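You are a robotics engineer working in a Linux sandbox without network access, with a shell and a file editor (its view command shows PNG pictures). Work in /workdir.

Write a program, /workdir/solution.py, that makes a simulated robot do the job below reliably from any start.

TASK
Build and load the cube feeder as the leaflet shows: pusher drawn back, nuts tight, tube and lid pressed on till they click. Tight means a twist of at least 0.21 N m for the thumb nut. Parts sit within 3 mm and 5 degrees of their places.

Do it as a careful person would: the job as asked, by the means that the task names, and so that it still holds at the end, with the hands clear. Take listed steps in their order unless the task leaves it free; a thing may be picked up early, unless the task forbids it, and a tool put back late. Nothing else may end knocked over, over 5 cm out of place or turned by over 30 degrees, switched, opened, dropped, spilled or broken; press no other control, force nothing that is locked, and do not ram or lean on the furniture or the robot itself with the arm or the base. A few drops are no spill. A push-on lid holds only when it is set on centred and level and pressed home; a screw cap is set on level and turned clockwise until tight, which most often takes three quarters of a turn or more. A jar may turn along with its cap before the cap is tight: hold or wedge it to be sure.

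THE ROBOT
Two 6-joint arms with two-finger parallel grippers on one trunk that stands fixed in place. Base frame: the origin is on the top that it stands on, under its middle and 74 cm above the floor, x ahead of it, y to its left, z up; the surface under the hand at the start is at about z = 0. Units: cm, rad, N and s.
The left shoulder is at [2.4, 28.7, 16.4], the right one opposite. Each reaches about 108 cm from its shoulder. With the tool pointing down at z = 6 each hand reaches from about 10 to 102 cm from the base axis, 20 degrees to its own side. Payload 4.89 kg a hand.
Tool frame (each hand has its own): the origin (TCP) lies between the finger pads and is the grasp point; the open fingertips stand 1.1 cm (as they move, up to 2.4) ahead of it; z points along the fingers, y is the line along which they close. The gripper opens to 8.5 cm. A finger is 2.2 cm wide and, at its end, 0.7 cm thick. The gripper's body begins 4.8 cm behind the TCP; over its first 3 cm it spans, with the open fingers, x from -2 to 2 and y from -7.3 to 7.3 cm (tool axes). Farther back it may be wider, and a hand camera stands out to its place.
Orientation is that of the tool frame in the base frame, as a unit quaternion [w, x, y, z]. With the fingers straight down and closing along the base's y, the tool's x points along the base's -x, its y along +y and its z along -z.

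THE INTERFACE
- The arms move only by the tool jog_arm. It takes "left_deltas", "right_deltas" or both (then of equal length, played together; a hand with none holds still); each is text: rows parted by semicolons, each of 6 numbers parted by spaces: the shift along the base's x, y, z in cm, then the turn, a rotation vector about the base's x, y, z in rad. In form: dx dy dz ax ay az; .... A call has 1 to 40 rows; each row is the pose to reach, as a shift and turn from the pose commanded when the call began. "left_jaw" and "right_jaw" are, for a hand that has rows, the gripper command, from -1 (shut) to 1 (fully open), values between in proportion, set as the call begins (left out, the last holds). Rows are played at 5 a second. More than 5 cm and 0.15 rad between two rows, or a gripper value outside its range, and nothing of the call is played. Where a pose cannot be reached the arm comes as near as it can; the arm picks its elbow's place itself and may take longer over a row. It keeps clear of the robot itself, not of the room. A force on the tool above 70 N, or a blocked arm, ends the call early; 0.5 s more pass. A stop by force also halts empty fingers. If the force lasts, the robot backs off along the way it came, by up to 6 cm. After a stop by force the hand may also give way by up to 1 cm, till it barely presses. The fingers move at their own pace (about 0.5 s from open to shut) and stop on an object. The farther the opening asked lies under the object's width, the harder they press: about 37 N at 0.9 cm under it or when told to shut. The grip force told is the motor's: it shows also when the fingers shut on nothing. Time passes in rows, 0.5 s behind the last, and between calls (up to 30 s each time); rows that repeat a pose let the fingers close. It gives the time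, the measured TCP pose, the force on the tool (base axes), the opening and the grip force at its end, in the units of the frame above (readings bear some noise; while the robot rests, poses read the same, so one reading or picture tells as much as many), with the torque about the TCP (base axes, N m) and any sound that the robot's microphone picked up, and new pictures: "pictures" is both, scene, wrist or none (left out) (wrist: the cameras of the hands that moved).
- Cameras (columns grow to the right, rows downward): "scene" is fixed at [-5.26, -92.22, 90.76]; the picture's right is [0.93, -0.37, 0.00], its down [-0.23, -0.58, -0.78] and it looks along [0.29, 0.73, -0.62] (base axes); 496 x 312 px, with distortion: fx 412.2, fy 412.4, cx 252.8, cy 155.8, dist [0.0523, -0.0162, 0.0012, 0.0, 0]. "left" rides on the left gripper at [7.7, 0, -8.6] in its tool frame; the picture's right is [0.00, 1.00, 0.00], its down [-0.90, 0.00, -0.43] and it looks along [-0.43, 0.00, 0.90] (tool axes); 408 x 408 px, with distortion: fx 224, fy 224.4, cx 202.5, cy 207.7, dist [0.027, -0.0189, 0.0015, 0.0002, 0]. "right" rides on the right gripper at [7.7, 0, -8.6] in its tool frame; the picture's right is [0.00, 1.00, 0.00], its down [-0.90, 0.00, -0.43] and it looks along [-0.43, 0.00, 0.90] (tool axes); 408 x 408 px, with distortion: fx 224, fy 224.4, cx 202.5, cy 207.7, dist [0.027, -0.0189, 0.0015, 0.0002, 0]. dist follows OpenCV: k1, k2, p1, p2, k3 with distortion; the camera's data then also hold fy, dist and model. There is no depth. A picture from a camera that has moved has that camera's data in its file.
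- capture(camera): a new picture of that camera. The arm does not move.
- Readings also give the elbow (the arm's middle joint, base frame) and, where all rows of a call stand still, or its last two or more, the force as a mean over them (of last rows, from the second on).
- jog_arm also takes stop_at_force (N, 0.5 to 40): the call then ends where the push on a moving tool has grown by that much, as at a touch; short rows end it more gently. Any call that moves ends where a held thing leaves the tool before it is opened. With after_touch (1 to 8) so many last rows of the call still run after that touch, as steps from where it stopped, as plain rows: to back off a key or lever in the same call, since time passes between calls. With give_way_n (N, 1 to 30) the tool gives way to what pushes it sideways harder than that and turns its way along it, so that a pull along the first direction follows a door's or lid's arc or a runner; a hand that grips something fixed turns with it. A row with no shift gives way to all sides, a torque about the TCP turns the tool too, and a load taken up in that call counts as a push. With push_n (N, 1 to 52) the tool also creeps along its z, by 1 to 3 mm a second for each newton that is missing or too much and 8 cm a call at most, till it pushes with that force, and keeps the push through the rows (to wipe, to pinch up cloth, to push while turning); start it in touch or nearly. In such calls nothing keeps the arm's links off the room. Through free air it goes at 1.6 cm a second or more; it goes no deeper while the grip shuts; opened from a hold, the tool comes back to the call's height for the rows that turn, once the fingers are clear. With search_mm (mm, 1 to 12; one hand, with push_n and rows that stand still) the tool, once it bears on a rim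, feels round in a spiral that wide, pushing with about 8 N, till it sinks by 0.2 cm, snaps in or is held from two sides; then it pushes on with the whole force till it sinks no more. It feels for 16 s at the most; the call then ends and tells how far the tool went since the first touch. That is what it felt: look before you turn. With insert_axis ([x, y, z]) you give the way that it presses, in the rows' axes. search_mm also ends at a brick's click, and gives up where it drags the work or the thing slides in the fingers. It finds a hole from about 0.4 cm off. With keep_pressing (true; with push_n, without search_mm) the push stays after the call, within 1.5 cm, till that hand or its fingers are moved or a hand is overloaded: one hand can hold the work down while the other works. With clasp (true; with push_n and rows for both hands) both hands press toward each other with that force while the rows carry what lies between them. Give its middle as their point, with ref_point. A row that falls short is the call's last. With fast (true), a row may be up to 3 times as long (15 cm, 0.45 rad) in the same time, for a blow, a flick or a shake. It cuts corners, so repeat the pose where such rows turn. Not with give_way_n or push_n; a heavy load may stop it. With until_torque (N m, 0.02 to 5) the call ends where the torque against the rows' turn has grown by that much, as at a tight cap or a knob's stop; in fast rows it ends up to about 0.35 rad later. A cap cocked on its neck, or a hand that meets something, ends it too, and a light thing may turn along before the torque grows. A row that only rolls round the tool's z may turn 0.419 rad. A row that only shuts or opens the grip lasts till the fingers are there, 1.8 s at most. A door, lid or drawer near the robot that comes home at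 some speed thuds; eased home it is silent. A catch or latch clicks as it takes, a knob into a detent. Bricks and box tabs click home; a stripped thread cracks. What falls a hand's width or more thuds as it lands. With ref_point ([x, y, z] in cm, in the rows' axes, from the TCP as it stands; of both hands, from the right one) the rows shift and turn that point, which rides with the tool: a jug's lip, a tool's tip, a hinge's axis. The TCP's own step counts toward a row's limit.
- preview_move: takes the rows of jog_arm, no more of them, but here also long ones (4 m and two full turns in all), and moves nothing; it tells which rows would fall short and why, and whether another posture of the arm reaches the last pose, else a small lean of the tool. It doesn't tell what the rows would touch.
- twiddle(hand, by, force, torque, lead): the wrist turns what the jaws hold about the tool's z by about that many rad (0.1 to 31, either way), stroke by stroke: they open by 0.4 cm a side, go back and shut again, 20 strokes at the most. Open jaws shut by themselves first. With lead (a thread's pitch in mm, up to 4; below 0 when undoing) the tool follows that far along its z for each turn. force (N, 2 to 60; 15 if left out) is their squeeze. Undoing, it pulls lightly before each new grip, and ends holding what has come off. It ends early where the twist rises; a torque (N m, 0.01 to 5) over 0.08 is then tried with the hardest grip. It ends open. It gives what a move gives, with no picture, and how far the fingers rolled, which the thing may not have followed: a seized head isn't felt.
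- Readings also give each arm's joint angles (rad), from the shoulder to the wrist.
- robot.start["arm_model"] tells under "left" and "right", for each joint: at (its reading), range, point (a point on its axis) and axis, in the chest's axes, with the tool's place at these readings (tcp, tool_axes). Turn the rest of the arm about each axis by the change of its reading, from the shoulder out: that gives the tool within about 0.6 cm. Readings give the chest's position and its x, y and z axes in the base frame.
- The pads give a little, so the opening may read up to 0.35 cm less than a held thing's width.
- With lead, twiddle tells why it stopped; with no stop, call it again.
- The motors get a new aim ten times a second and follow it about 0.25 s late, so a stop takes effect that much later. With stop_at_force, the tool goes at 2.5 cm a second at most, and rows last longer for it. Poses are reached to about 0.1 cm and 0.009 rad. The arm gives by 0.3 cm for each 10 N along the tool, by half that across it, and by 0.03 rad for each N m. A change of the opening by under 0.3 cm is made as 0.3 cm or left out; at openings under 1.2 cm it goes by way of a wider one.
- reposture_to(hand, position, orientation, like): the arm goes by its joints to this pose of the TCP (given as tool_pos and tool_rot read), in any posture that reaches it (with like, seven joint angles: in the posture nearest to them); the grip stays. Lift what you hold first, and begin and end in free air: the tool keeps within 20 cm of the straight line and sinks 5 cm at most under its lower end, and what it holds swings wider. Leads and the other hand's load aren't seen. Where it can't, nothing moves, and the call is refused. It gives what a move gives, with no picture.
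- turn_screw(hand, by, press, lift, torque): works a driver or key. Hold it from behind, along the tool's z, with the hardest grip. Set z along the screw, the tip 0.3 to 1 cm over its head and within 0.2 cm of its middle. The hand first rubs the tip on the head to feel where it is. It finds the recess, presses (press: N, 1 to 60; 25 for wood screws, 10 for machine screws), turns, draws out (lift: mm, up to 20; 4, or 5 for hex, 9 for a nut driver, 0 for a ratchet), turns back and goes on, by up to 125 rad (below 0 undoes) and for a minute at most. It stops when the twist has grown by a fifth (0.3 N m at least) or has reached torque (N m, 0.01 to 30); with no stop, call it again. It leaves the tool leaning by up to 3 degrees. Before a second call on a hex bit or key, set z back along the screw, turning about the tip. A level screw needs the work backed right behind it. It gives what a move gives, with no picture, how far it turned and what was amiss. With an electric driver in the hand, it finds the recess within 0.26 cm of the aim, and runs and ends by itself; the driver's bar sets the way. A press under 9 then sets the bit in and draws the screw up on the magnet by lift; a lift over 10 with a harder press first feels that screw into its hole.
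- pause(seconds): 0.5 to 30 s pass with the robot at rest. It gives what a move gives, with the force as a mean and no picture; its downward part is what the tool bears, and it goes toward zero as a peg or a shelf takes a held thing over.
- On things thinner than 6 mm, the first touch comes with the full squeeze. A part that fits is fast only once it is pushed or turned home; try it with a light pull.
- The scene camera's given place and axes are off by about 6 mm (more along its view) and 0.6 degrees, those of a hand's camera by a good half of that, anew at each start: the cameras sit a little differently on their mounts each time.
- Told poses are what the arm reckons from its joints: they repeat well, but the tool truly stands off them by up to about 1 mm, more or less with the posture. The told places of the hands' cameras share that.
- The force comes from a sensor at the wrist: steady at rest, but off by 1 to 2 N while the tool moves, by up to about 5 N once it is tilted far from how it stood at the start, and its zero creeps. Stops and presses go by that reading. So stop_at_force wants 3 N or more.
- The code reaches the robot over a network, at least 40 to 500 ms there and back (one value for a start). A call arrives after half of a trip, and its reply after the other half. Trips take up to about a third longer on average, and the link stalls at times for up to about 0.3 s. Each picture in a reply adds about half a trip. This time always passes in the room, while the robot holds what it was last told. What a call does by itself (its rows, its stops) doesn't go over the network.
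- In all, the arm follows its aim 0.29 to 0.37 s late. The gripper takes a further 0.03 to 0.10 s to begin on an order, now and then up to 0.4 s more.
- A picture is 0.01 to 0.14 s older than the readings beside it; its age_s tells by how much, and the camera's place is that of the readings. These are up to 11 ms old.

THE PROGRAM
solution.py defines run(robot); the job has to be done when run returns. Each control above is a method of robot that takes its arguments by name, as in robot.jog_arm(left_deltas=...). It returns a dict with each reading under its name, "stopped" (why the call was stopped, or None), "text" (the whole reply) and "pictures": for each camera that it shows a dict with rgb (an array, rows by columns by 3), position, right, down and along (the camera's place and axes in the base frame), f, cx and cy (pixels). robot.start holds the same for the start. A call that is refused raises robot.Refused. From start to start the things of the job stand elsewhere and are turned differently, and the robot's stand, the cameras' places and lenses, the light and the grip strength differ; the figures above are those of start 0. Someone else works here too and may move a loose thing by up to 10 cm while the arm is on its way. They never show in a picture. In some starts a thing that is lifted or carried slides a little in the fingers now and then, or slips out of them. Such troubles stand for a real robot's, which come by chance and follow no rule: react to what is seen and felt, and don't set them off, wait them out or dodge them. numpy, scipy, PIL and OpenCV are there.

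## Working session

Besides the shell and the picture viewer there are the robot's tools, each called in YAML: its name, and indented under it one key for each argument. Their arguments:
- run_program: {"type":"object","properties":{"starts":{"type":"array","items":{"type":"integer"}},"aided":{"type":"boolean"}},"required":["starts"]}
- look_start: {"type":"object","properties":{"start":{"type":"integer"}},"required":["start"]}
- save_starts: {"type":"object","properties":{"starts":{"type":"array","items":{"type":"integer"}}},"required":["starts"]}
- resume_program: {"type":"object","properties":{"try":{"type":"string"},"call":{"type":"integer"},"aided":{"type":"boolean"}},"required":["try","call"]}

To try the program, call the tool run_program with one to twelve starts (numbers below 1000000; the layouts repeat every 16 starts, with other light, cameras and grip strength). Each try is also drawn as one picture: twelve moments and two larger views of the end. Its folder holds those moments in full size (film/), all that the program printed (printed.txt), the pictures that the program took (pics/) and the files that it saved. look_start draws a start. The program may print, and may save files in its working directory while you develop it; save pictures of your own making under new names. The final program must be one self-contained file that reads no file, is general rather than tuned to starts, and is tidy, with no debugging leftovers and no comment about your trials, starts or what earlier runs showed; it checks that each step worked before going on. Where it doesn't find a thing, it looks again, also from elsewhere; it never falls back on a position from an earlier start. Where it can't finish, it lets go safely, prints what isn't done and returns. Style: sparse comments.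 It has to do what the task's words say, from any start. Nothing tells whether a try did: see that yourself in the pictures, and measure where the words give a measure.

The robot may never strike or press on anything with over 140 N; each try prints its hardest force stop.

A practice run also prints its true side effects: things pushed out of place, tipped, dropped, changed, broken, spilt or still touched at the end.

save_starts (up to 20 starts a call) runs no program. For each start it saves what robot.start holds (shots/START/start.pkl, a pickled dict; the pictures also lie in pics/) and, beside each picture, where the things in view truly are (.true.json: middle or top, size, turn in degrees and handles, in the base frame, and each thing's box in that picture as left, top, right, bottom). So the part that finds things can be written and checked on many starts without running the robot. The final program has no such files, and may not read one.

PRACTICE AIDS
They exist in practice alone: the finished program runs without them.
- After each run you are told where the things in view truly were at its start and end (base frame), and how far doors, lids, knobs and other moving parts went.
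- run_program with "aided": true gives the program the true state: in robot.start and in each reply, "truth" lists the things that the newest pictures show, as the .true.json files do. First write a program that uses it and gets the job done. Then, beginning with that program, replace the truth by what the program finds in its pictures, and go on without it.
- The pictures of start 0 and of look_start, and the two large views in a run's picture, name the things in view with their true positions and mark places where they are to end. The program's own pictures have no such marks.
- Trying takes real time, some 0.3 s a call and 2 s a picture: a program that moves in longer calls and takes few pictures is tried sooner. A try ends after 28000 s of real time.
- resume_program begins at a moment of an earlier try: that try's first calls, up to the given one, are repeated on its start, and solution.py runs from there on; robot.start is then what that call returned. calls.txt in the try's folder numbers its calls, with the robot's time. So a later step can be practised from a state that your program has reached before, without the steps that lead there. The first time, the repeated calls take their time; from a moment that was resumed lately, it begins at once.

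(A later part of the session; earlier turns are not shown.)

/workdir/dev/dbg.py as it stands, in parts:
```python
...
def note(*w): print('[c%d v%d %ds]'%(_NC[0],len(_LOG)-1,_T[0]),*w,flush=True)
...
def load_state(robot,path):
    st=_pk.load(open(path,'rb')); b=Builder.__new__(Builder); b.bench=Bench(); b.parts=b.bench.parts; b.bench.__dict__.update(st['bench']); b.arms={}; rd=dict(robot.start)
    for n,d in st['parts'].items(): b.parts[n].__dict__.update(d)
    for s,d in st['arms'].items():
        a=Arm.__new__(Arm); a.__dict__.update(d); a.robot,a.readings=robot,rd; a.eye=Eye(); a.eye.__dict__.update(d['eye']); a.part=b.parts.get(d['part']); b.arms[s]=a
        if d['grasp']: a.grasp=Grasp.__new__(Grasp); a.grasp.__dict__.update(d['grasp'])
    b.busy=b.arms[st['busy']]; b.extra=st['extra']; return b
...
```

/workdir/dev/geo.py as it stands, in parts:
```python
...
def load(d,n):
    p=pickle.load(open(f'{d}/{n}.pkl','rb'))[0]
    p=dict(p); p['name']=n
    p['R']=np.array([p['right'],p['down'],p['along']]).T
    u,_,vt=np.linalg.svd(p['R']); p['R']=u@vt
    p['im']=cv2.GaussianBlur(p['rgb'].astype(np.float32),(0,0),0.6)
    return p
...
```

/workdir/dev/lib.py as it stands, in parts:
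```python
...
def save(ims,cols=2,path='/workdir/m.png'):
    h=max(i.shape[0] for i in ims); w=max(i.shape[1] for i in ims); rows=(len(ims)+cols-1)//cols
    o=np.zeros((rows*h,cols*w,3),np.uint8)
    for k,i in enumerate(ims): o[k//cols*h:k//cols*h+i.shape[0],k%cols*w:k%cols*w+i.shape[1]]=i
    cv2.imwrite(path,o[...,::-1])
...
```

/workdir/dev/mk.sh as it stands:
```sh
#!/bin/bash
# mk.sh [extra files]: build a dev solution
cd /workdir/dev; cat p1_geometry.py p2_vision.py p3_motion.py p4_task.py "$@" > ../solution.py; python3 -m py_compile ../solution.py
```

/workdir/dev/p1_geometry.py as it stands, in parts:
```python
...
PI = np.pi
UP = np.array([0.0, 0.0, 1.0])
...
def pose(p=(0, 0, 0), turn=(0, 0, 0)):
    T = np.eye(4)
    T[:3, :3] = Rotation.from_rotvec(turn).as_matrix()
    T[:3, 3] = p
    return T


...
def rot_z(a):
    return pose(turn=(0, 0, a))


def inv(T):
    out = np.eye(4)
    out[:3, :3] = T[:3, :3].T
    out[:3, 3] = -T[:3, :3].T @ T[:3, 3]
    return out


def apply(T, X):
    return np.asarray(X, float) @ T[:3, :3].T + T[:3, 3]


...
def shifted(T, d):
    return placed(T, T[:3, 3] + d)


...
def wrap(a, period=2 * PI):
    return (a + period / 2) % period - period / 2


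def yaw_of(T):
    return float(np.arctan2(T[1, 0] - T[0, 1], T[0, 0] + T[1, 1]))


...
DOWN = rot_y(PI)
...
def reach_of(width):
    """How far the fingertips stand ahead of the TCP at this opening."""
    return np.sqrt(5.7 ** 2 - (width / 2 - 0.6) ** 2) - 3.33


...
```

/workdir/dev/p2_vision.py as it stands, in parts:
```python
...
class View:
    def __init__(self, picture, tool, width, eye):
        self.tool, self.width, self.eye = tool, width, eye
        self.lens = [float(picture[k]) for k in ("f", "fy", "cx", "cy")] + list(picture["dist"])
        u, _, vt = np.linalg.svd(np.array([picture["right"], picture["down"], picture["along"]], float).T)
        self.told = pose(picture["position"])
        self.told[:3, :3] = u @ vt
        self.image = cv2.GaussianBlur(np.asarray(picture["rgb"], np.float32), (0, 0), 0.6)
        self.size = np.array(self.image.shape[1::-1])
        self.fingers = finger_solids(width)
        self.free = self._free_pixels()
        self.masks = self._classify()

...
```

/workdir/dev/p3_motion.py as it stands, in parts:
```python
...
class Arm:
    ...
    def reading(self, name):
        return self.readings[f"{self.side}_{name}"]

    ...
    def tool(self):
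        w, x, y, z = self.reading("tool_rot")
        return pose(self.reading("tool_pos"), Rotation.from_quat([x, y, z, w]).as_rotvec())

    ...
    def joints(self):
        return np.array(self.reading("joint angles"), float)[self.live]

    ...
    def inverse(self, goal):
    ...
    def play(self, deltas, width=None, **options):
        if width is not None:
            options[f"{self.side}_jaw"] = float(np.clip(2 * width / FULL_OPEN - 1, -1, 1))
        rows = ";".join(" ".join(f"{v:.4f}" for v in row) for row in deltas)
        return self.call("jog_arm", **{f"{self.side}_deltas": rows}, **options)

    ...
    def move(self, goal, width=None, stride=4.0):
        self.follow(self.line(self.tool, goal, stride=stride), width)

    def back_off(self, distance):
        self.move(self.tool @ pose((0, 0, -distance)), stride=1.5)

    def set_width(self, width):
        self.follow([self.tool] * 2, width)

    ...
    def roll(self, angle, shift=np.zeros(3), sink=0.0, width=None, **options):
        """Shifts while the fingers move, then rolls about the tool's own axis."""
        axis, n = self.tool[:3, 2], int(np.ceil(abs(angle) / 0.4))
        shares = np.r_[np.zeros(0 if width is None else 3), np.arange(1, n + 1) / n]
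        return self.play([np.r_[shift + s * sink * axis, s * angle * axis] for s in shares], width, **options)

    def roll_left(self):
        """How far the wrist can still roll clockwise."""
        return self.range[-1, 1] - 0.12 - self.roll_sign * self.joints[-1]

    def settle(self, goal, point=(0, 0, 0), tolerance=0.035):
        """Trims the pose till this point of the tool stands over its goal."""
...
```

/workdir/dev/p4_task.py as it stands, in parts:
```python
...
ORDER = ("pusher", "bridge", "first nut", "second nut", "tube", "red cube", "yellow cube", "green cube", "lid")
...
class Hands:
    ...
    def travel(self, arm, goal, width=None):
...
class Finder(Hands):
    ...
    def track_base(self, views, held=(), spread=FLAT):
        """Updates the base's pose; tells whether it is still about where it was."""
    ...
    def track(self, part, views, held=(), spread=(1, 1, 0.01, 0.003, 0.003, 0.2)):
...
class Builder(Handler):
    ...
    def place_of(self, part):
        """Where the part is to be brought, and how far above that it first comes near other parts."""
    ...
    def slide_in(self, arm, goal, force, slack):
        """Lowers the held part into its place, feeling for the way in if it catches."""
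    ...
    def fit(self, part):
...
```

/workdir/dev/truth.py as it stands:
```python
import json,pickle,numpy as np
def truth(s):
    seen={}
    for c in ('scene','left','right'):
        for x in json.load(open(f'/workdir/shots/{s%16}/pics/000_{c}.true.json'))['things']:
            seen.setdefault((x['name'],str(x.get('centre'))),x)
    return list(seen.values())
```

View /workdir/m.png

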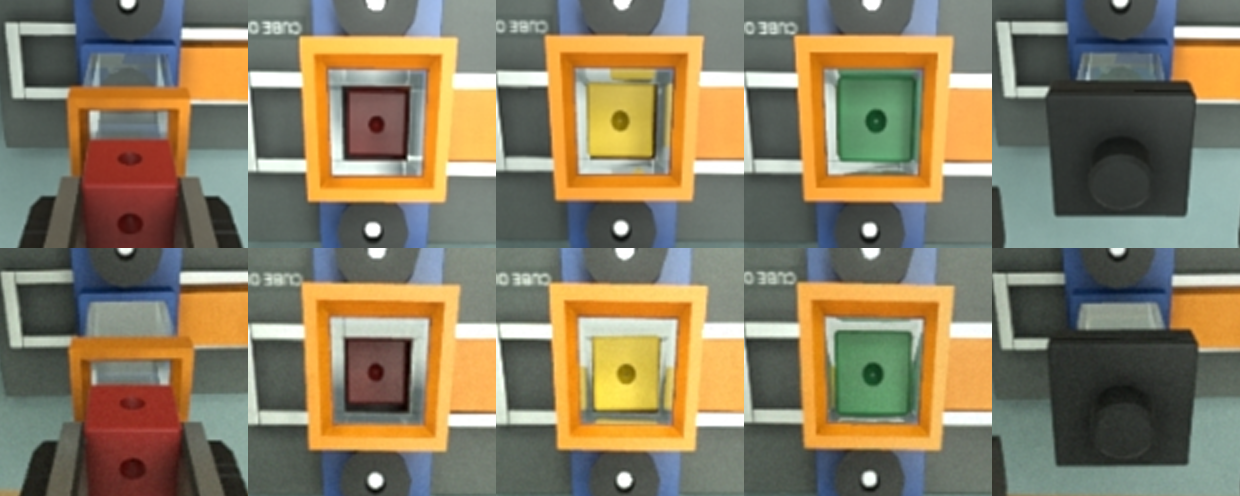

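```bash
cd /workdir/dev; cat > x2.py <<'E'
def show(r,tag,names=('cube',)):
    for t in r.get('truth',[]):
        if any(n in t['name'] for n in names): print(tag,{k:v for k,v in t.items() if k not in('box','size')})
def run(robot):
    b=load_state(robot,'/workdir/runs/015_start0/c194.state')
    r=robot.capture(camera='right'); print([t['name'] for t in r['truth']]); show(r,'start',('cube','nut','bridge','pusher','feeder base'))
    def peek(tag):
        r=robot.capture(camera='right'); show(r,tag,('test cube',))
        r=robot.capture(camera='scene'); show(r,tag+' scene',('test cube',))
    for name in ORDER[6:]:
        b.fit(b.parts[name]); peek(name)
        robot.pause(seconds=20); peek(name+' +20')
    show(robot.capture(camera='right'),'end',('lid','tube'))
E
./mk.sh dbg.py x2.py
```

```text
(no output)
```

resume_program:
  try: "015_start0"
  call: 194
  aided: true

```text
start 0: the program ran to its end; ended at 795 s after 75 calls; force stops 0; side effects: none; picture: runs/016_start0/film.png
truly, at the start (base frame, cm): feeder base middle [37.6, -0.9, 3.8], turned -92.0 degrees; pusher middle [35.8, 15.8, 3.7], turned 96.0 degrees; bridge plate middle [26.9, 4.2, 2.1], turned -175.0 degrees; test cube middle [53.2, -26.0, 1.3], turned 178.0 degrees; test cube middle [45.4, -21.3, 2.5], turned 41.0 degrees; test cube middle [24.8, -16.1, 2.5], turned 78.0 degrees; thumb nut middle [27.5, 15.7, 2.0], turned -2.0 degrees; thumb nut middle [26.8, 22.3, 2.0], turned 45.0 degrees; cube tube middle [48.9, -3.5, 4.5], turned -125.0 degrees; tube lid middle [30.5, -26.4, 2.5], turned -29.0 degrees; feeder leaflet middle [63.1, 2.7, 13.3], turned -90.0 degrees; feeder kit board middle [37.6, -0.9, 0.6], turned -92.0 degrees; blue plug middle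 [54.2, 37.7, 0.7], turned -15.0 degrees; blue plug middle [50.8, 37.7, 0.7], turned -176.0 degrees; green plug middle [47.2, 37.7, 0.7], turned -5.0 degrees; green plug middle [43.8, 37.7, 0.7], turned -64.0 degrees
truly, at the end (base frame, cm): feeder base middle [36.5, -1.5, 3.8], turned -90.0 degrees; pusher middle [36.5, 2.4, 4.7], turned -91.0 degrees; bridge plate middle [36.5, -2.6, 5.8], turned -90.0 degrees; test cube middle [36.3, -2.7, 3.5], turned 19.0 degrees; test cube middle [36.6, -2.7, 6.0], turned -1.0 degrees; test cube middle [36.4, -2.5, 8.4], turned 89.0 degrees; thumb nut middle [40.5, -2.7, 6.4], turned -83.0 degrees; thumb nut middle [32.5, -2.6, 6.4], turned -3.0 degrees; cube tube middle [36.5, -2.6, 9.0], turned -91.0 degrees; tube lid middle [36.5, -2.6, 12.8], turned -1.0 degrees; feeder kit board middle [37.6, -1.0, 0.6], turned -92.0 degrees; feeder leaflet middle [63.1, 2.7, 13.3], turned -90.0 degrees; white plug middle [40.2, 37.7, 0.7], turned -5.0 degrees; white plug middle [36.8, 37.7, 0.7], turned -64.0 degrees; green plug middle [43.8, 37.7, 0.7], turned -64.0 degrees; white lead middle [38.5, 49.4, 0.2]

green cube +20 scene {'name': 'test cube', 'centre': [36.4, -2.5, 8.4], 'yaw': 89.0, 'tilt': 0, 'foot_top_z': [7.2, 9.7]}
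[c43 v11 739s] examined lid right 0.85 [ 30.42 -26.26   2.57] [60.8  2.3]
[c45 v12 744s] above lid 0.78 [ 0.03 -0.05  0.  ] lean 0 depth 0.45 w 4.7
[c48 v12 751s] gripped lid 4.69 36.4 [0.4 0.  0. ]
[c51 v13 756s] in hand lid 0.59 [-0.063  0.097 -0.079] [-0.04  0.59  0.04]
[c51 v13 756s] in hand lid 0.58 [-0.001  0.089 -0.158] [-0.04  0.86  0.02]
[c51 v13 756s] base 0.78 [-0.    -0.041  0.   ] 0.11
[c51 v13 756s] tracked tube 0.88 [-0.011 -0.     0.001] [1.03 0.19 4.66] [179.8   1.8]
[c53 v13 761s] lowered [-0.01  0.    0.1 ] [-0.1  0.1  1.4]
[c54 v13 764s]    > jog_arm  {'heard': 'snap'} [36.3  -2.61 13.82] [-7.9 -4.7 27.7]
[c54 v13 764s] pressed home [-0.   -0.01 -0.16] [-7.9 -4.7 27.7]
[c58 v14 769s] base 0.8 [ 0.004 -0.001 -0.   ] -0.0
[c58 v14 769s] tracked lid 0.62 [ 0.062  0.006 -0.004] [ 1.05  0.06 10.39] [179.6   1.7]
lid {'name': 'test cube', 'centre': [36.3, -2.7, 3.5], 'yaw': 19.0, 'tilt': 90, 'foot_top_z': [2.2, 4.7]}
lid {'name': 'test cube', 'centre': [36.6, -2.7, 6.0], 'yaw': -1.0, 'tilt': 0, 'foot_top_z': [4.7, 7.2]}
lid {'name': 'test cube', 'centre': [36.4, -2.5, 8.4], 'yaw': 89.0, 'tilt': 0, 'foot_top_z': [7.2, 9.7]}
lid scene {'name': 'test cube', 'centre': [36.3, -2.7, 3.5], 'yaw': 19.0, 'tilt': 90, 'foot_top_z': [2.2, 4.7]}
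lid scene {'name': 'test cube', 'centre': [36.6, -2.7, 6.0], 'yaw': -1.0, 'tilt': 0, 'foot_top_z': [4.7, 7.2]}
lid scene {'name': 'test cube', 'centre': [36.4, -2.5, 8.4], 'yaw': 89.0, 'tilt': 0, 'foot_top_z': [7.2, 9.7]}
lid +20 {'name': 'test cube', 'centre': [36.3, -2.7, 3.5], 'yaw': 19.0, 'tilt': 90, 'foot_top_z': [2.2, 4.7]}
lid +20 {'name': 'test cube', 'centre': [36.6, -2.7, 6.0], 'yaw': -1.0, 'tilt': 0, 'foot_top_z': [4.7, 7.2]}
lid +20 {'name': 'test cube', 'centre': [36.4, -2.5, 8.4], 'yaw': 89.0, 'tilt': 0, 'foot_top_z': [7.2, 9.7]}
lid +20 scene {'name': 'test cube', 'centre': [36.3, -2.7, 3.5], 'yaw': 19.0, 'tilt': 90, 'foot_top_z': [2.2, 4.7]}
lid +20 scene {'name': 'test cube', 'centre': [36.6, -2.7, 6.0], 'yaw': -1.0, 'tilt': 0, 'foot_top_z': [4.7, 7.2]}
lid +20 scene {'name': 'test cube', 'centre': [36.4, -2.5, 8.4], 'yaw': 89.0, 'tilt': 0, 'foot_top_z': [7.2, 9.7]}
end {'name': 'cube tube', 'centre': [36.5, -2.6, 9.0], 'yaw': -91.0, 'tilt': 0, 'foot_top_z': [5.7, 12.3]}
end {'name': 'tube lid', 'centre': [36.5, -2.6, 12.8], 'yaw': -1.0, 'tilt': 0, 'foot_top_z': [11.5, 14.1]}
```

```bash
cd /workdir/runs; grep -v "^\[c\|scene\|+20" 016_start0/printed.txt | cut -c1-260; cd ../dev; python3 - <<'E'
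from truth import truth
for s in range(16):
    if s==5: s=21
    try: print(s,[(t['yaw'],t['tilt']) for t in truth(s) if t['name']=='test cube'])
    except Exception as e: print(s,e)
E
```

```text
['feeder base', 'pusher', 'bridge plate', 'test cube', 'test cube', 'test cube', 'thumb nut', 'thumb nut', 'cube tube', 'tube lid', 'feeder kit board', 'feeder leaflet', 'white plug', 'white plug', 'green plug', 'white lead']
start {'name': 'feeder base', 'centre': [36.5, -1.5, 3.8], 'yaw': -90.0, 'tilt': 0, 'foot_top_z': [1.2, 6.4]}
start {'name': 'pusher', 'centre': [36.4, 2.4, 4.7], 'yaw': -91.0, 'tilt': 0, 'foot_top_z': [2.2, 7.2]}
start {'name': 'bridge plate', 'centre': [36.5, -2.6, 5.8], 'yaw': -90.0, 'tilt': 0, 'foot_top_z': [4.9, 6.7]}
start {'name': 'test cube', 'centre': [36.3, -2.7, 3.5], 'yaw': -96.0, 'tilt': 90, 'foot_top_z': [2.2, 4.7]}
start {'name': 'test cube', 'centre': [45.4, -21.4, 2.5], 'yaw': 41.0, 'tilt': 0, 'foot_top_z': [1.2, 3.7]}
start {'name': 'test cube', 'centre': [24.8, -16.2, 2.5], 'yaw': 78.0, 'tilt': 0, 'foot_top_z': [1.2, 3.7]}
start {'name': 'thumb nut', 'centre': [40.4, -2.7, 6.4], 'yaw': -83.0, 'tilt': 0, 'foot_top_z': [5.7, 7.2]}
start {'name': 'thumb nut', 'centre': [32.4, -2.6, 6.4], 'yaw': -3.0, 'tilt': 0, 'foot_top_z': [5.7, 7.2]}
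start {'name': 'cube tube', 'centre': [36.5, -2.6, 9.0], 'yaw': -91.0, 'tilt': 0, 'foot_top_z': [5.7, 12.3]}
yellow cube {'name': 'test cube', 'centre': [36.3, -2.7, 3.5], 'yaw': -19.0, 'tilt': 90, 'foot_top_z': [2.2, 4.7]}
yellow cube {'name': 'test cube', 'centre': [36.4, -2.7, 6.0], 'yaw': -2.0, 'tilt': 0, 'foot_top_z': [4.7, 7.2]}
yellow cube {'name': 'test cube', 'centre': [24.8, -16.2, 2.5], 'yaw': 78.0, 'tilt': 0, 'foot_top_z': [1.2, 3.7]}
green cube {'name': 'test cube', 'centre': [36.3, -2.7, 3.5], 'yaw': 173.0, 'tilt': 90, 'foot_top_z': [2.2, 4.7]}
green cube {'name': 'test cube', 'centre': [36.6, -2.7, 6.0], 'yaw': -1.0, 'tilt': 0, 'foot_top_z': [4.7, 7.2]}
green cube {'name': 'test cube', 'centre': [36.4, -2.5, 8.4], 'yaw': 89.0, 'tilt': 0, 'foot_top_z': [7.2, 9.7]}
lid {'name': 'test cube', 'centre': [36.3, -2.7, 3.5], 'yaw': 19.0, 'tilt': 90, 'foot_top_z': [2.2, 4.7]}
lid {'name': 'test cube', 'centre': [36.6, -2.7, 6.0], 'yaw': -1.0, 'tilt': 0, 'foot_top_z': [4.7, 7.2]}
lid {'name': 'test cube', 'centre': [36.4, -2.5, 8.4], 'yaw': 89.0, 'tilt': 0, 'foot_top_z': [7.2, 9.7]}
end {'name': 'cube tube', 'centre': [36.5, -2.6, 9.0], 'yaw': -91.0, 'tilt': 0, 'foot_top_z': [5.7, 12.3]}
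end {'name': 'tube lid', 'centre': [36.5, -2.6, 12.8], 'yaw': -1.0, 'tilt': 0, 'foot_top_z': [11.5, 14.1]}
0 [(178.0, 90), (41.0, 0), (78.0, 0)]
1 [(-120.0, 0), (99.0, 0), (-6.0, 0)]
2 [(-106.0, 0), (-61.0, 0), (106.0, 0)]
3 [(17.0, 90), (83.0, 90), (-43.0, 0)]
4 [(90.0, 90), (-40.0, 0), (137.0, 0)]
21 [Errno 2] No such file or directory: '/workdir/shots/5/pics/000_scene.true.json'
6 [(-95.0, 0), (-63.0, 0), (-162.0, 0)]
7 [(-3.0, 0), (73.0, 0), (-170.0, 0)]
8 [(-135.0, 0), (-98.0, 0), (72.0, 0)]
9 [(175.0, 0), (88.0, 0), (-169.0, 0)]
10 [(-125.0, 90), (-81.0, 0), (-5.0, 0)]
11 [(-26.0, 90), (-175.0, 0), (170.0, 0)]
12 [(-139.0, 90), (111.0, 0), (-77.0, 0)]
13 [(38.0, 0), (-122.0, 0), (7.0, 0)]
14 [(25.0, 0), (-84.0, 0), (38.0, 90)]
15 [(-24.0, 0), (54.0, 0), (40.0, 0)]
```

```bash
cd /workdir/runs; ls 015_start0/film; ls 015_start0/pics | tail -4; ls /workdir /workdir/shots; grep -n "searched\|it sank" 015_start0/printed.txt | cut -c1-400; python3 -c "
import json;d=json.load(open('/workdir/shots/0/pics/000_scene.true.json'));print({k:(v if k!='things' else v[:2]) for k,v in d.items()})"
```

```text
00_0s.png
01_27s.png
02_52s.png
03_95s.png
04_129s.png
05_165s.png
06_195s.png
07_256s.png
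08_364s.png
09_513s.png
10_605s.png
11_730s.png
284_right.json
284_right.png
294_right.json
294_right.png
/workdir:
__pycache__
a.png
b.png
c.png
dev
m.png
m2.png
pics
runs
shots
solution.py
start0
tab.py

/workdir/shots:
0
1
10
11
12
13
14
15
2
3
4
6
7
8
9
31:[c68 v22 174s]    > jog_arm stopped in row 3 (left hand): it sank and bears again, or is held from two sides; the commanded pose is now the measured one {'the left tool went since the first touch': [-0.08, -0.06, -0.89]} [37.47 -2.23  8.03] [-0.5 -0.3  3.3]
32:[c68 v22 174s] searched [-0.03 -0.14  0.09] [-0.5 -0.3  3.3]
{'time_s': 0.0, 'things': [{'name': 'feeder base', 'centre': [37.6, -0.9, 3.8], 'size': [16.8, 11.2, 5.2], 'yaw': -92.0, 'tilt': 0, 'foot_top_z': [1.2, 6.4], 'box': [246, 157, 297, 199]}, {'name': 'pusher', 'centre': [35.8, 15.8, 3.7], 'size': [7.0, 2.8, 5.0], 'yaw': 96.0, 'tilt': 0, 'foot_top_z': [1.2, 6.2], 'box': [238, 139, 254, 157]}]}
```

```bash
cd /workdir/dev; cat > x2.py <<'E'
def run(robot):
    b=load_state(robot,'/workdir/runs/015_start0/c86.state'); arm=b.busy; goal=b.extra[0]; part=arm.part
    b.slide_in(arm, goal @ pose((0, 0, -0.65)), 5, 0.25)
    arm.roll(arm.roll_left(), push_n=3)
    part.pose, part.fitted, arm.part = b.place_of(part)[0], True, None
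    axis = arm.tool[:3, 3] + 0.015 * arm.force * (1, 1, 0)
    stroke=11*PI/6; lowest=1.2+5.68+reach_of(2.9)
    for k in range(8):
        arm.roll(-min(stroke,stroke-arm.roll_left()+0.1), width=4.0)
        axis[2]=max(axis[2]-0.115,lowest)
        st=arm.roll(stroke, axis - arm.tool[:3, 3], 0, 2.5, until_torque=0.12)["stopped"]
        note("stroke", arm.tool[:3, 3].round(2), arm.joints[-1].round(2), arm.force, arm.reading("ft_torque"), arm.reading("finger_force"),arm.width)
        if st: break
    def look():
        v=arm.look(); b.track_base([v]); b.track(part,[v],spread=(1,1,0.2,1e-4,1e-4,0.3)); note('nut z',(inv(b.bench.base)@part.pose)[2,3])
    for press in (0,0,12,12,25):
        arm.set_width(4.4); arm.back_off(2); look()
        stud=b.place_of(part)[0]
        cands=[stud@rot_z(PI/2+PI*j+0.4)@DOWN for j in range(2)]
        cands=[shifted(c,(0.75+reach_of(2.9))*UP) for c in cands]
        c=min(cands,key=lambda c:abs(arm.inverse(c)[-1]))
        b.travel(arm,shifted(c,2*UP)); arm.move(c); arm.settle(c)
        note('zero',arm.force,arm.reading('ft_torque'))
        arm.set_width(3.15); arm.set_width(0); note('grip',arm.width,arm.force,arm.reading('ft_torque'))
        for j in range(7):
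            a=0.1*arm.tool[:3,2]; o=dict(push_n=press) if press else {}
            arm.play([np.r_[0,0,0,a]]*3,**o)
            note('turn',press,round(np.degrees(wrap(yaw_of(arm.tool@DOWN)-yaw_of(c@DOWN))),1),arm.tool[:3,3].round(2),arm.width,arm.force,arm.reading('ft_torque')[2])
    arm.set_width(4.4); arm.back_off(2); look()
E
./mk.sh dbg.py x2.py
```

```text
(no output)
```

resume_program:
  try: "015_start0"
  call: 86

```text
start 0: the program ran to its end; ended at 410 s after 93 calls; force stops 0; side effects: none; picture: runs/017_start0/film.png
truly, at the start (base frame, cm): feeder base middle [37.6, -0.9, 3.8], turned -92.0 degrees; pusher middle [35.8, 15.8, 3.7], turned 96.0 degrees; bridge plate middle [26.9, 4.2, 2.1], turned -175.0 degrees; test cube middle [53.2, -26.0, 1.3], turned 178.0 degrees; test cube middle [45.4, -21.3, 2.5], turned 41.0 degrees; test cube middle [24.8, -16.1, 2.5], turned 78.0 degrees; thumb nut middle [27.5, 15.7, 2.0], turned -2.0 degrees; thumb nut middle [26.8, 22.3, 2.0], turned 45.0 degrees; cube tube middle [48.9, -3.5, 4.5], turned -125.0 degrees; tube lid middle [30.5, -26.4, 2.5], turned -29.0 degrees; feeder leaflet middle [63.1, 2.7, 13.3], turned -90.0 degrees; feeder kit board middle [37.6, -0.9, 0.6], turned -92.0 degrees; blue plug middle [54.2, 37.7, 0.7], turned -15.0 degrees; blue plug middle [50.8, 37.7, 0.7], turned -176.0 degrees; green plug middle [47.2, 37.7, 0.7], turned -5.0 degrees; green plug middle [43.8, 37.7, 0.7], turned -64.0 degrees
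truly, at the end (base frame, cm): feeder base middle [37.6, -0.8, 3.8], turned -92.0 degrees; pusher middle [37.7, 3.0, 4.7], turned -92.0 degrees; bridge plate middle [37.5, -2.0, 5.8], turned -92.0 degrees; test cube middle [53.2, -26.0, 1.3], turned 178.0 degrees; test cube middle [45.4, -21.3, 2.5], turned 41.0 degrees; test cube middle [24.8, -16.1, 2.5], turned 78.0 degrees; thumb nut middle [41.5, -2.1, 6.4], turned -90.0 degrees; cube tube middle [48.9, -3.6, 4.5], turned -125.0 degrees; tube lid middle [30.5, -26.4, 2.5], turned -29.0 degrees; feeder kit board middle [37.6, -1.0, 0.6], turned -92.0 degrees; feeder leaflet middle [63.1, 2.7, 13.3], turned -90.0 degrees; green t-shirt middle [34.0, -54.3, 2.5], its own corners (two of the hem, then the upper outer ends) [[37.8, -55.8, 0.2], [33.7, -50.9, 3.9], [31.8, -43.6, 1.8], [39.2, -64.8, 0.1]], the middle of its top edge [22.1, -49.0, 0.5], 23% lying open
  0.017] [1.2  3.98 4.59] [6. 0.]
[c46 v2 328s] nut z 4.5907833417294475
[c51 v2 336s] zero [-3.1 -1.3  8.5] [0.22, 0.22, 0.1]
[c53 v2 340s] grip 2.9 [-3.3  1.2 14.8] [0.13, 0.1, -0.09]
[c54 v2 342s] turn 12 -5.0 [41.52 -2.18  8.99] 2.9 [-0.9  0.7 10.2] 0.4
[c55 v2 343s] turn 12 -10.5 [41.51 -2.16  8.93] 2.97 [-0.4  0.5 11.7] 0.38
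[c56 v2 345s] turn 12 -16.6 [41.5  -2.16  8.85] 3.0 [ 0.2  0.3 10.7] 0.3
[c57 v2 347s] turn 12 -22.4 [41.52 -2.16  8.79] 3.0 [-0.5  0.1 10.6] 0.23
[c58 v2 349s] turn 12 -28.6 [41.53 -2.15  8.69] 2.97 [-0.9  0.5 11.9] 0.11
[c59 v2 350s] turn 12 -34.0 [41.54 -2.15  8.65] 2.87 [-0.3  0.3 10.1] 0.23
[c60 v2 352s] turn 12 -39.4 [41.53 -2.14  8.6 ] 2.97 [-0.5  0.3 11.5] 0.47
[c63 v3 356s] base 0.81 [0.008 0.023 0.   ] 0.06
[c63 v3 356s] tracked first nut 0.77 [ 0.014 -0.002 -0.018] [1.2  3.99 4.57] [4.1 0. ]
[c63 v3 356s] nut z 4.573165941123755
[c65 v3 361s] zero [-0.3 -0.4  3.5] [0.12, 0.09, 0.03]
[c67 v3 365s] grip 2.97 [-0.6 -1.1  6.2] [-0.03, -0.08, -0.1]
[c68 v3 366s] turn 12 -5.2 [41.5  -2.18  8.94] 2.87 [-0.1  1.2 10. ] 0.27
[c69 v3 368s] turn 12 -10.7 [41.51 -2.18  8.89] 2.97 [0.  0.4 9.9] 0.4
[c70 v3 370s] turn 12 -16.7 [41.51 -2.16  8.82] 3.0 [-0.7  0.8 10.5] 0.33
[c71 v3 372s] turn 12 -22.5 [41.54 -2.17  8.74] 3.0 [-0.4  0.8  9.8] 0.24
[c72 v3 373s] turn 12 -28.3 [41.53 -2.19  8.66] 2.97 [-1.   1.3 11.9] 0.15
[c73 v3 375s] turn 12 -34.0 [41.55 -2.15  8.61] 2.9 [-0.5  0.5  9.8] 0.18
[c74 v3 377s] turn 12 -39.5 [41.52 -2.18  8.54] 2.9 [-1.1  1.  12.4] 0.4
[c77 v4 381s] base 0.8 [-0.004 -0.013 -0.001] -0.04
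[c77 v4 381s] tracked first nut 0.78 [-0.004  0.002 -0.005] [1.2  3.99 4.57] [1.8 0. ]
[c77 v4 381s] nut z 4.5681012431385835
[c81 v4 389s] zero [ 0.5 -0.2  7.7] [0.26, 0.09, 0.0]
[c83 v4 392s] grip 2.97 [-1.8 -0.6 12. ] [0.15, 0.0, -0.08]
[c84 v4 394s] turn 25 -5.0 [41.45 -2.17  8.89] 2.87 [-3.   3.  21.9] 0.07
[c85 v4 396s] turn 25 -10.4 [41.46 -2.16  8.66] 2.97 [-3.4  2.3 21.9] 0.36
[c86 v4 398s] turn 25 -16.4 [41.49 -2.15  8.4 ] 3.0 [-2.6  2.2 20.9] 0.21
[c87 v4 399s] turn 25 -22.2 [41.53 -2.15  8.15] 3.0 [-3.   2.8 21.7] 0.06
[c88 v4 401s] turn 25 -27.9 [41.5  -2.13  8.06] 2.97 [-4.3  3.1 25.4] 0.4
[c89 v4 403s] turn 25 -33.4 [41.47 -2.12  8.06] 2.9 [-4.3  3.7 25.4] 0.36
[c90 v4 405s] turn 25 -38.5 [41.45 -2.13  8.05] 2.9 [-4.1  4.  25.4] 0.71
[c93 v5 408s] base 0.79 [-0.024  0.006 -0.001] -0.19
[c93 v5 408s] tracked first nut 0.74 [-0.006  0.008  0.01 ] [1.2  3.98 4.58] [0.7 0. ]
[c93 v5 408s] nut z 4.578165945644836
```

```bash
cd /workdir/runs; cut -c1-170 017_start0/printed.txt | head -62
```

```text
[c1 v-1 211s] lowered [0.05 0.03 0.19] [ 0.7 -1.  -2.2]
[c4 v-1 225s] stroke [41.53 -2.24  9.07] -2.93 [-3.8  0.9  0.3] [0.03, 0.07, 0.04] 12.4 2.87
[c6 v-1 235s] stroke [41.57 -2.24  9.1 ] -2.93 [-0.5 -1.3 -0.2] [-0.02, 0.03, 0.02] 14.1 2.9
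[c8 v-1 245s] stroke [41.56 -2.25  9.13] -2.93 [-0.7 -0.8  0.5] [-0.02, -0.01, 0.06] 13.7 2.9
[c10 v-1 256s] stroke [41.56 -2.25  9.1 ] -2.93 [-3.8 -0.1  0.3] [0.09, 0.06, 0.04] 14.0 2.9
[c12 v-1 267s]    > jog_arm stopped in row 18 (left hand): the torque grew by the amount asked; the commanded pose is now the measured one  [41.6  -2.28  9.12] [0.3 0.5 0
[c12 v-1 267s] stroke [41.6  -2.28  9.12] -2.83 [0.3 0.5 0. ] [-0.01, -0.02, -0.13] 14.6 2.87
[c15 v0 270s] base 0.79 [0.05  0.013 0.001] 0.81
[c15 v0 270s] tracked first nut 0.75 [0.086 0.001 0.1  ] [1.2  4.09 4.6 ] [-1.1  0. ]
[c15 v0 270s] nut z 4.600442388852738
[c19 v0 282s] zero [0.2 0.  7.3] [0.21, 0.07, 0.0]
[c21 v0 285s] grip 3.0 [-1.9 -0.1 12.5] [0.13, 0.03, -0.03]
[c22 v0 287s] turn 0 -6.0 [41.45 -2.21  8.98] 2.97 [-0.7  1.2 11.1] 0.08
[c23 v0 289s] turn 0 -11.4 [41.44 -2.2   8.94] 2.9 [-0.7  0.4  9. ] 0.11
[c24 v0 291s] turn 0 -16.9 [41.48 -2.22  8.93] 2.87 [-2.8  2.3 10.6] 0.22
[c25 v0 293s] turn 0 -22.6 [41.47 -2.22  8.92] 2.9 [-2.1  0.5  7.4] 0.21
[c26 v0 294s] turn 0 -28.5 [41.47 -2.21  8.9 ] 2.9 [ 0.8 -0.8  7.3] 0.39
[c27 v0 296s] turn 0 -34.0 [41.51 -2.21  8.89] 2.9 [-2.3  0.9  7.5] 0.48
[c28 v0 298s] turn 0 -39.9 [41.48 -2.17  8.85] 2.97 [-0.1  0.6  7.4] 0.42
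[c31 v1 302s] base 0.8 [0.041 0.043 0.   ] -0.05
[c31 v1 302s] tracked first nut 0.79 [-0.1   -0.004 -0.027] [1.2  3.99 4.57] [6.6 0. ]
[c31 v1 302s] nut z 4.573474927617006
[c34 v1 308s] zero [-0.9 -1.3  3.4] [0.05, 0.05, 0.05]
[c36 v1 312s] grip 2.9 [-3.7 -0.4 10.3] [0.15, 0.08, 0.0]
[c37 v1 313s] turn 0 -5.0 [41.52 -2.18  8.99] 2.9 [-2.4  1.1  8.2] 0.42
[c38 v1 315s] turn 0 -10.8 [41.54 -2.17  8.97] 2.97 [ 0.7 -0.3  7.1] 0.39
[c39 v1 317s] turn 0 -16.9 [41.52 -2.16  8.93] 3.0 [-0.4  0.2  7.5] 0.29
[c40 v1 319s] turn 0 -22.4 [41.56 -2.16  8.9 ] 3.0 [ 1.1 -1.7  4.4] 0.22
[c41 v1 321s] turn 0 -28.7 [41.52 -2.16  8.87] 2.9 [-1.2  0.9  5.6] 0.05
[c42 v1 322s] turn 0 -34.1 [41.55 -2.16  8.85] 2.9 [ 1.2 -1.9  4.4] 0.28
[c43 v1 324s] turn 0 -39.4 [41.5  -2.17  8.81] 2.97 [-0.7  0.2  4. ] 0.4
[c46 v2 328s] base 0.8 [-0.029  0.014  0.   ] 0.11
[c46 v2 328s] tracked first nut 0.8 [-0.01   0.     0.017] [1.2  3.98 4.59] [6. 0.]
[c46 v2 328s] nut z 4.5907833417294475
[c51 v2 336s] zero [-3.1 -1.3  8.5] [0.22, 0.22, 0.1]
[c53 v2 340s] grip 2.9 [-3.3  1.2 14.8] [0.13, 0.1, -0.09]
[c54 v2 342s] turn 12 -5.0 [41.52 -2.18  8.99] 2.9 [-0.9  0.7 10.2] 0.4
[c55 v2 343s] turn 12 -10.5 [41.51 -2.16  8.93] 2.97 [-0.4  0.5 11.7] 0.38
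[c56 v2 345s] turn 12 -16.6 [41.5  -2.16  8.85] 3.0 [ 0.2  0.3 10.7] 0.3
[c57 v2 347s] turn 12 -22.4 [41.52 -2.16  8.79] 3.0 [-0.5  0.1 10.6] 0.23
[c58 v2 349s] turn 12 -28.6 [41.53 -2.15  8.69] 2.97 [-0.9  0.5 11.9] 0.11
[c59 v2 350s] turn 12 -34.0 [41.54 -2.15  8.65] 2.87 [-0.3  0.3 10.1] 0.23
[c60 v2 352s] turn 12 -39.4 [41.53 -2.14  8.6 ] 2.97 [-0.5  0.3 11.5] 0.47
[c63 v3 356s] base 0.81 [0.008 0.023 0.   ] 0.06
[c63 v3 356s] tracked first nut 0.77 [ 0.014 -0.002 -0.018] [1.2  3.99 4.57] [4.1 0. ]
[c63 v3 356s] nut z 4.573165941123755
[c65 v3 361s] zero [-0.3 -0.4  3.5] [0.12, 0.09, 0.03]
[c67 v3 365s] grip 2.97 [-0.6 -1.1  6.2] [-0.03, -0.08, -0.1]
[c68 v3 366s] turn 12 -5.2 [41.5  -2.18  8.94] 2.87 [-0.1  1.2 10. ] 0.27
[c69 v3 368s] turn 12 -10.7 [41.51 -2.18  8.89] 2.97 [0.  0.4 9.9] 0.4
[c70 v3 370s] turn 12 -16.7 [41.51 -2.16  8.82] 3.0 [-0.7  0.8 10.5] 0.33
[c71 v3 372s] turn 12 -22.5 [41.54 -2.17  8.74] 3.0 [-0.4  0.8  9.8] 0.24
[c72 v3 373s] turn 12 -28.3 [41.53 -2.19  8.66] 2.97 [-1.   1.3 11.9] 0.15
[c73 v3 375s] turn 12 -34.0 [41.55 -2.15  8.61] 2.9 [-0.5  0.5  9.8] 0.18
[c74 v3 377s] turn 12 -39.5 [41.52 -2.18  8.54] 2.9 [-1.1  1.  12.4] 0.4
[c77 v4 381s] base 0.8 [-0.004 -0.013 -0.001] -0.04
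[c77 v4 381s] tracked first nut 0.78 [-0.004  0.002 -0.005] [1.2  3.99 4.57] [1.8 0. ]
[c77 v4 381s] nut z 4.5681012431385835
[c81 v4 389s] zero [ 0.5 -0.2  7.7] [0.26, 0.09, 0.0]
[c83 v4 392s] grip 2.97 [-1.8 -0.6 12. ] [0.15, 0.0, -0.08]
[c84 v4 394s] turn 25 -5.0 [41.45 -2.17  8.89] 2.87 [-3.   3.  21.9] 0.07
[c85 v4 396s] turn 25 -10.4 [41.46 -2.16  8.66] 2.97 [-3.4  2.3 21.9] 0.36
```

```bash
cd /workdir/dev; cat > tl.py <<'E'
from lib import *
from truth import truth
ims=[]
for s in [0,1,2,3,4,6,7,8,9,10,11,12,13,14,15]:
    st=pickle.load(open(f'/workdir/shots/{s}/start.pkl','rb'))
    L=[t for t in truth(s) if 'leaflet' in t['name']][0]
    yaw=np.radians(L['yaw']+90); c=np.array(L['centre'])
    T=pose((c[0]-9.3,c[1],0),(0,0,yaw))
    u,w=np.meshgrid(np.linspace(21,-21,315),np.linspace(29.5,0,220))
    X=apply(T,np.c_[(w*np.sin(0.46)).ravel(),u.ravel(),(w*np.cos(0.46)).ravel()])
    out=np.zeros((220,315,3),np.uint8)
    for cam in ('left','right','scene'):
        p=st['pictures'][cam]
        if cam!='scene': continue
        R=np.array([p['right'],p['down'],p['along']],float); Y=(X-p['position'])@R.T
        uv=(Y[:,:2]/Y[:,2:]*p['f']+(p['cx'],p['cy'])).astype(np.float32).reshape(220,315,2)
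        out=cv2.remap(np.asarray(p['rgb']),uv,None,cv2.INTER_CUBIC)
    cv2.putText(out,str(s),(4,16),0,.6,(255,0,0),2); ims.append(out)
save(ims,4)
E
python3 tl.py
```

```text
Traceback (most recent call last):
  File "/workdir/dev/tl.py", line 6, in <module>
    L=[t for t in truth(s) if 'leaflet' in t['name']][0]
      ~~~~~~~~~~~~~~~~~~~~~~~~~~~~~~~~~~~~~~~~~~~~~~~^^^
IndexError: list index out of range
```

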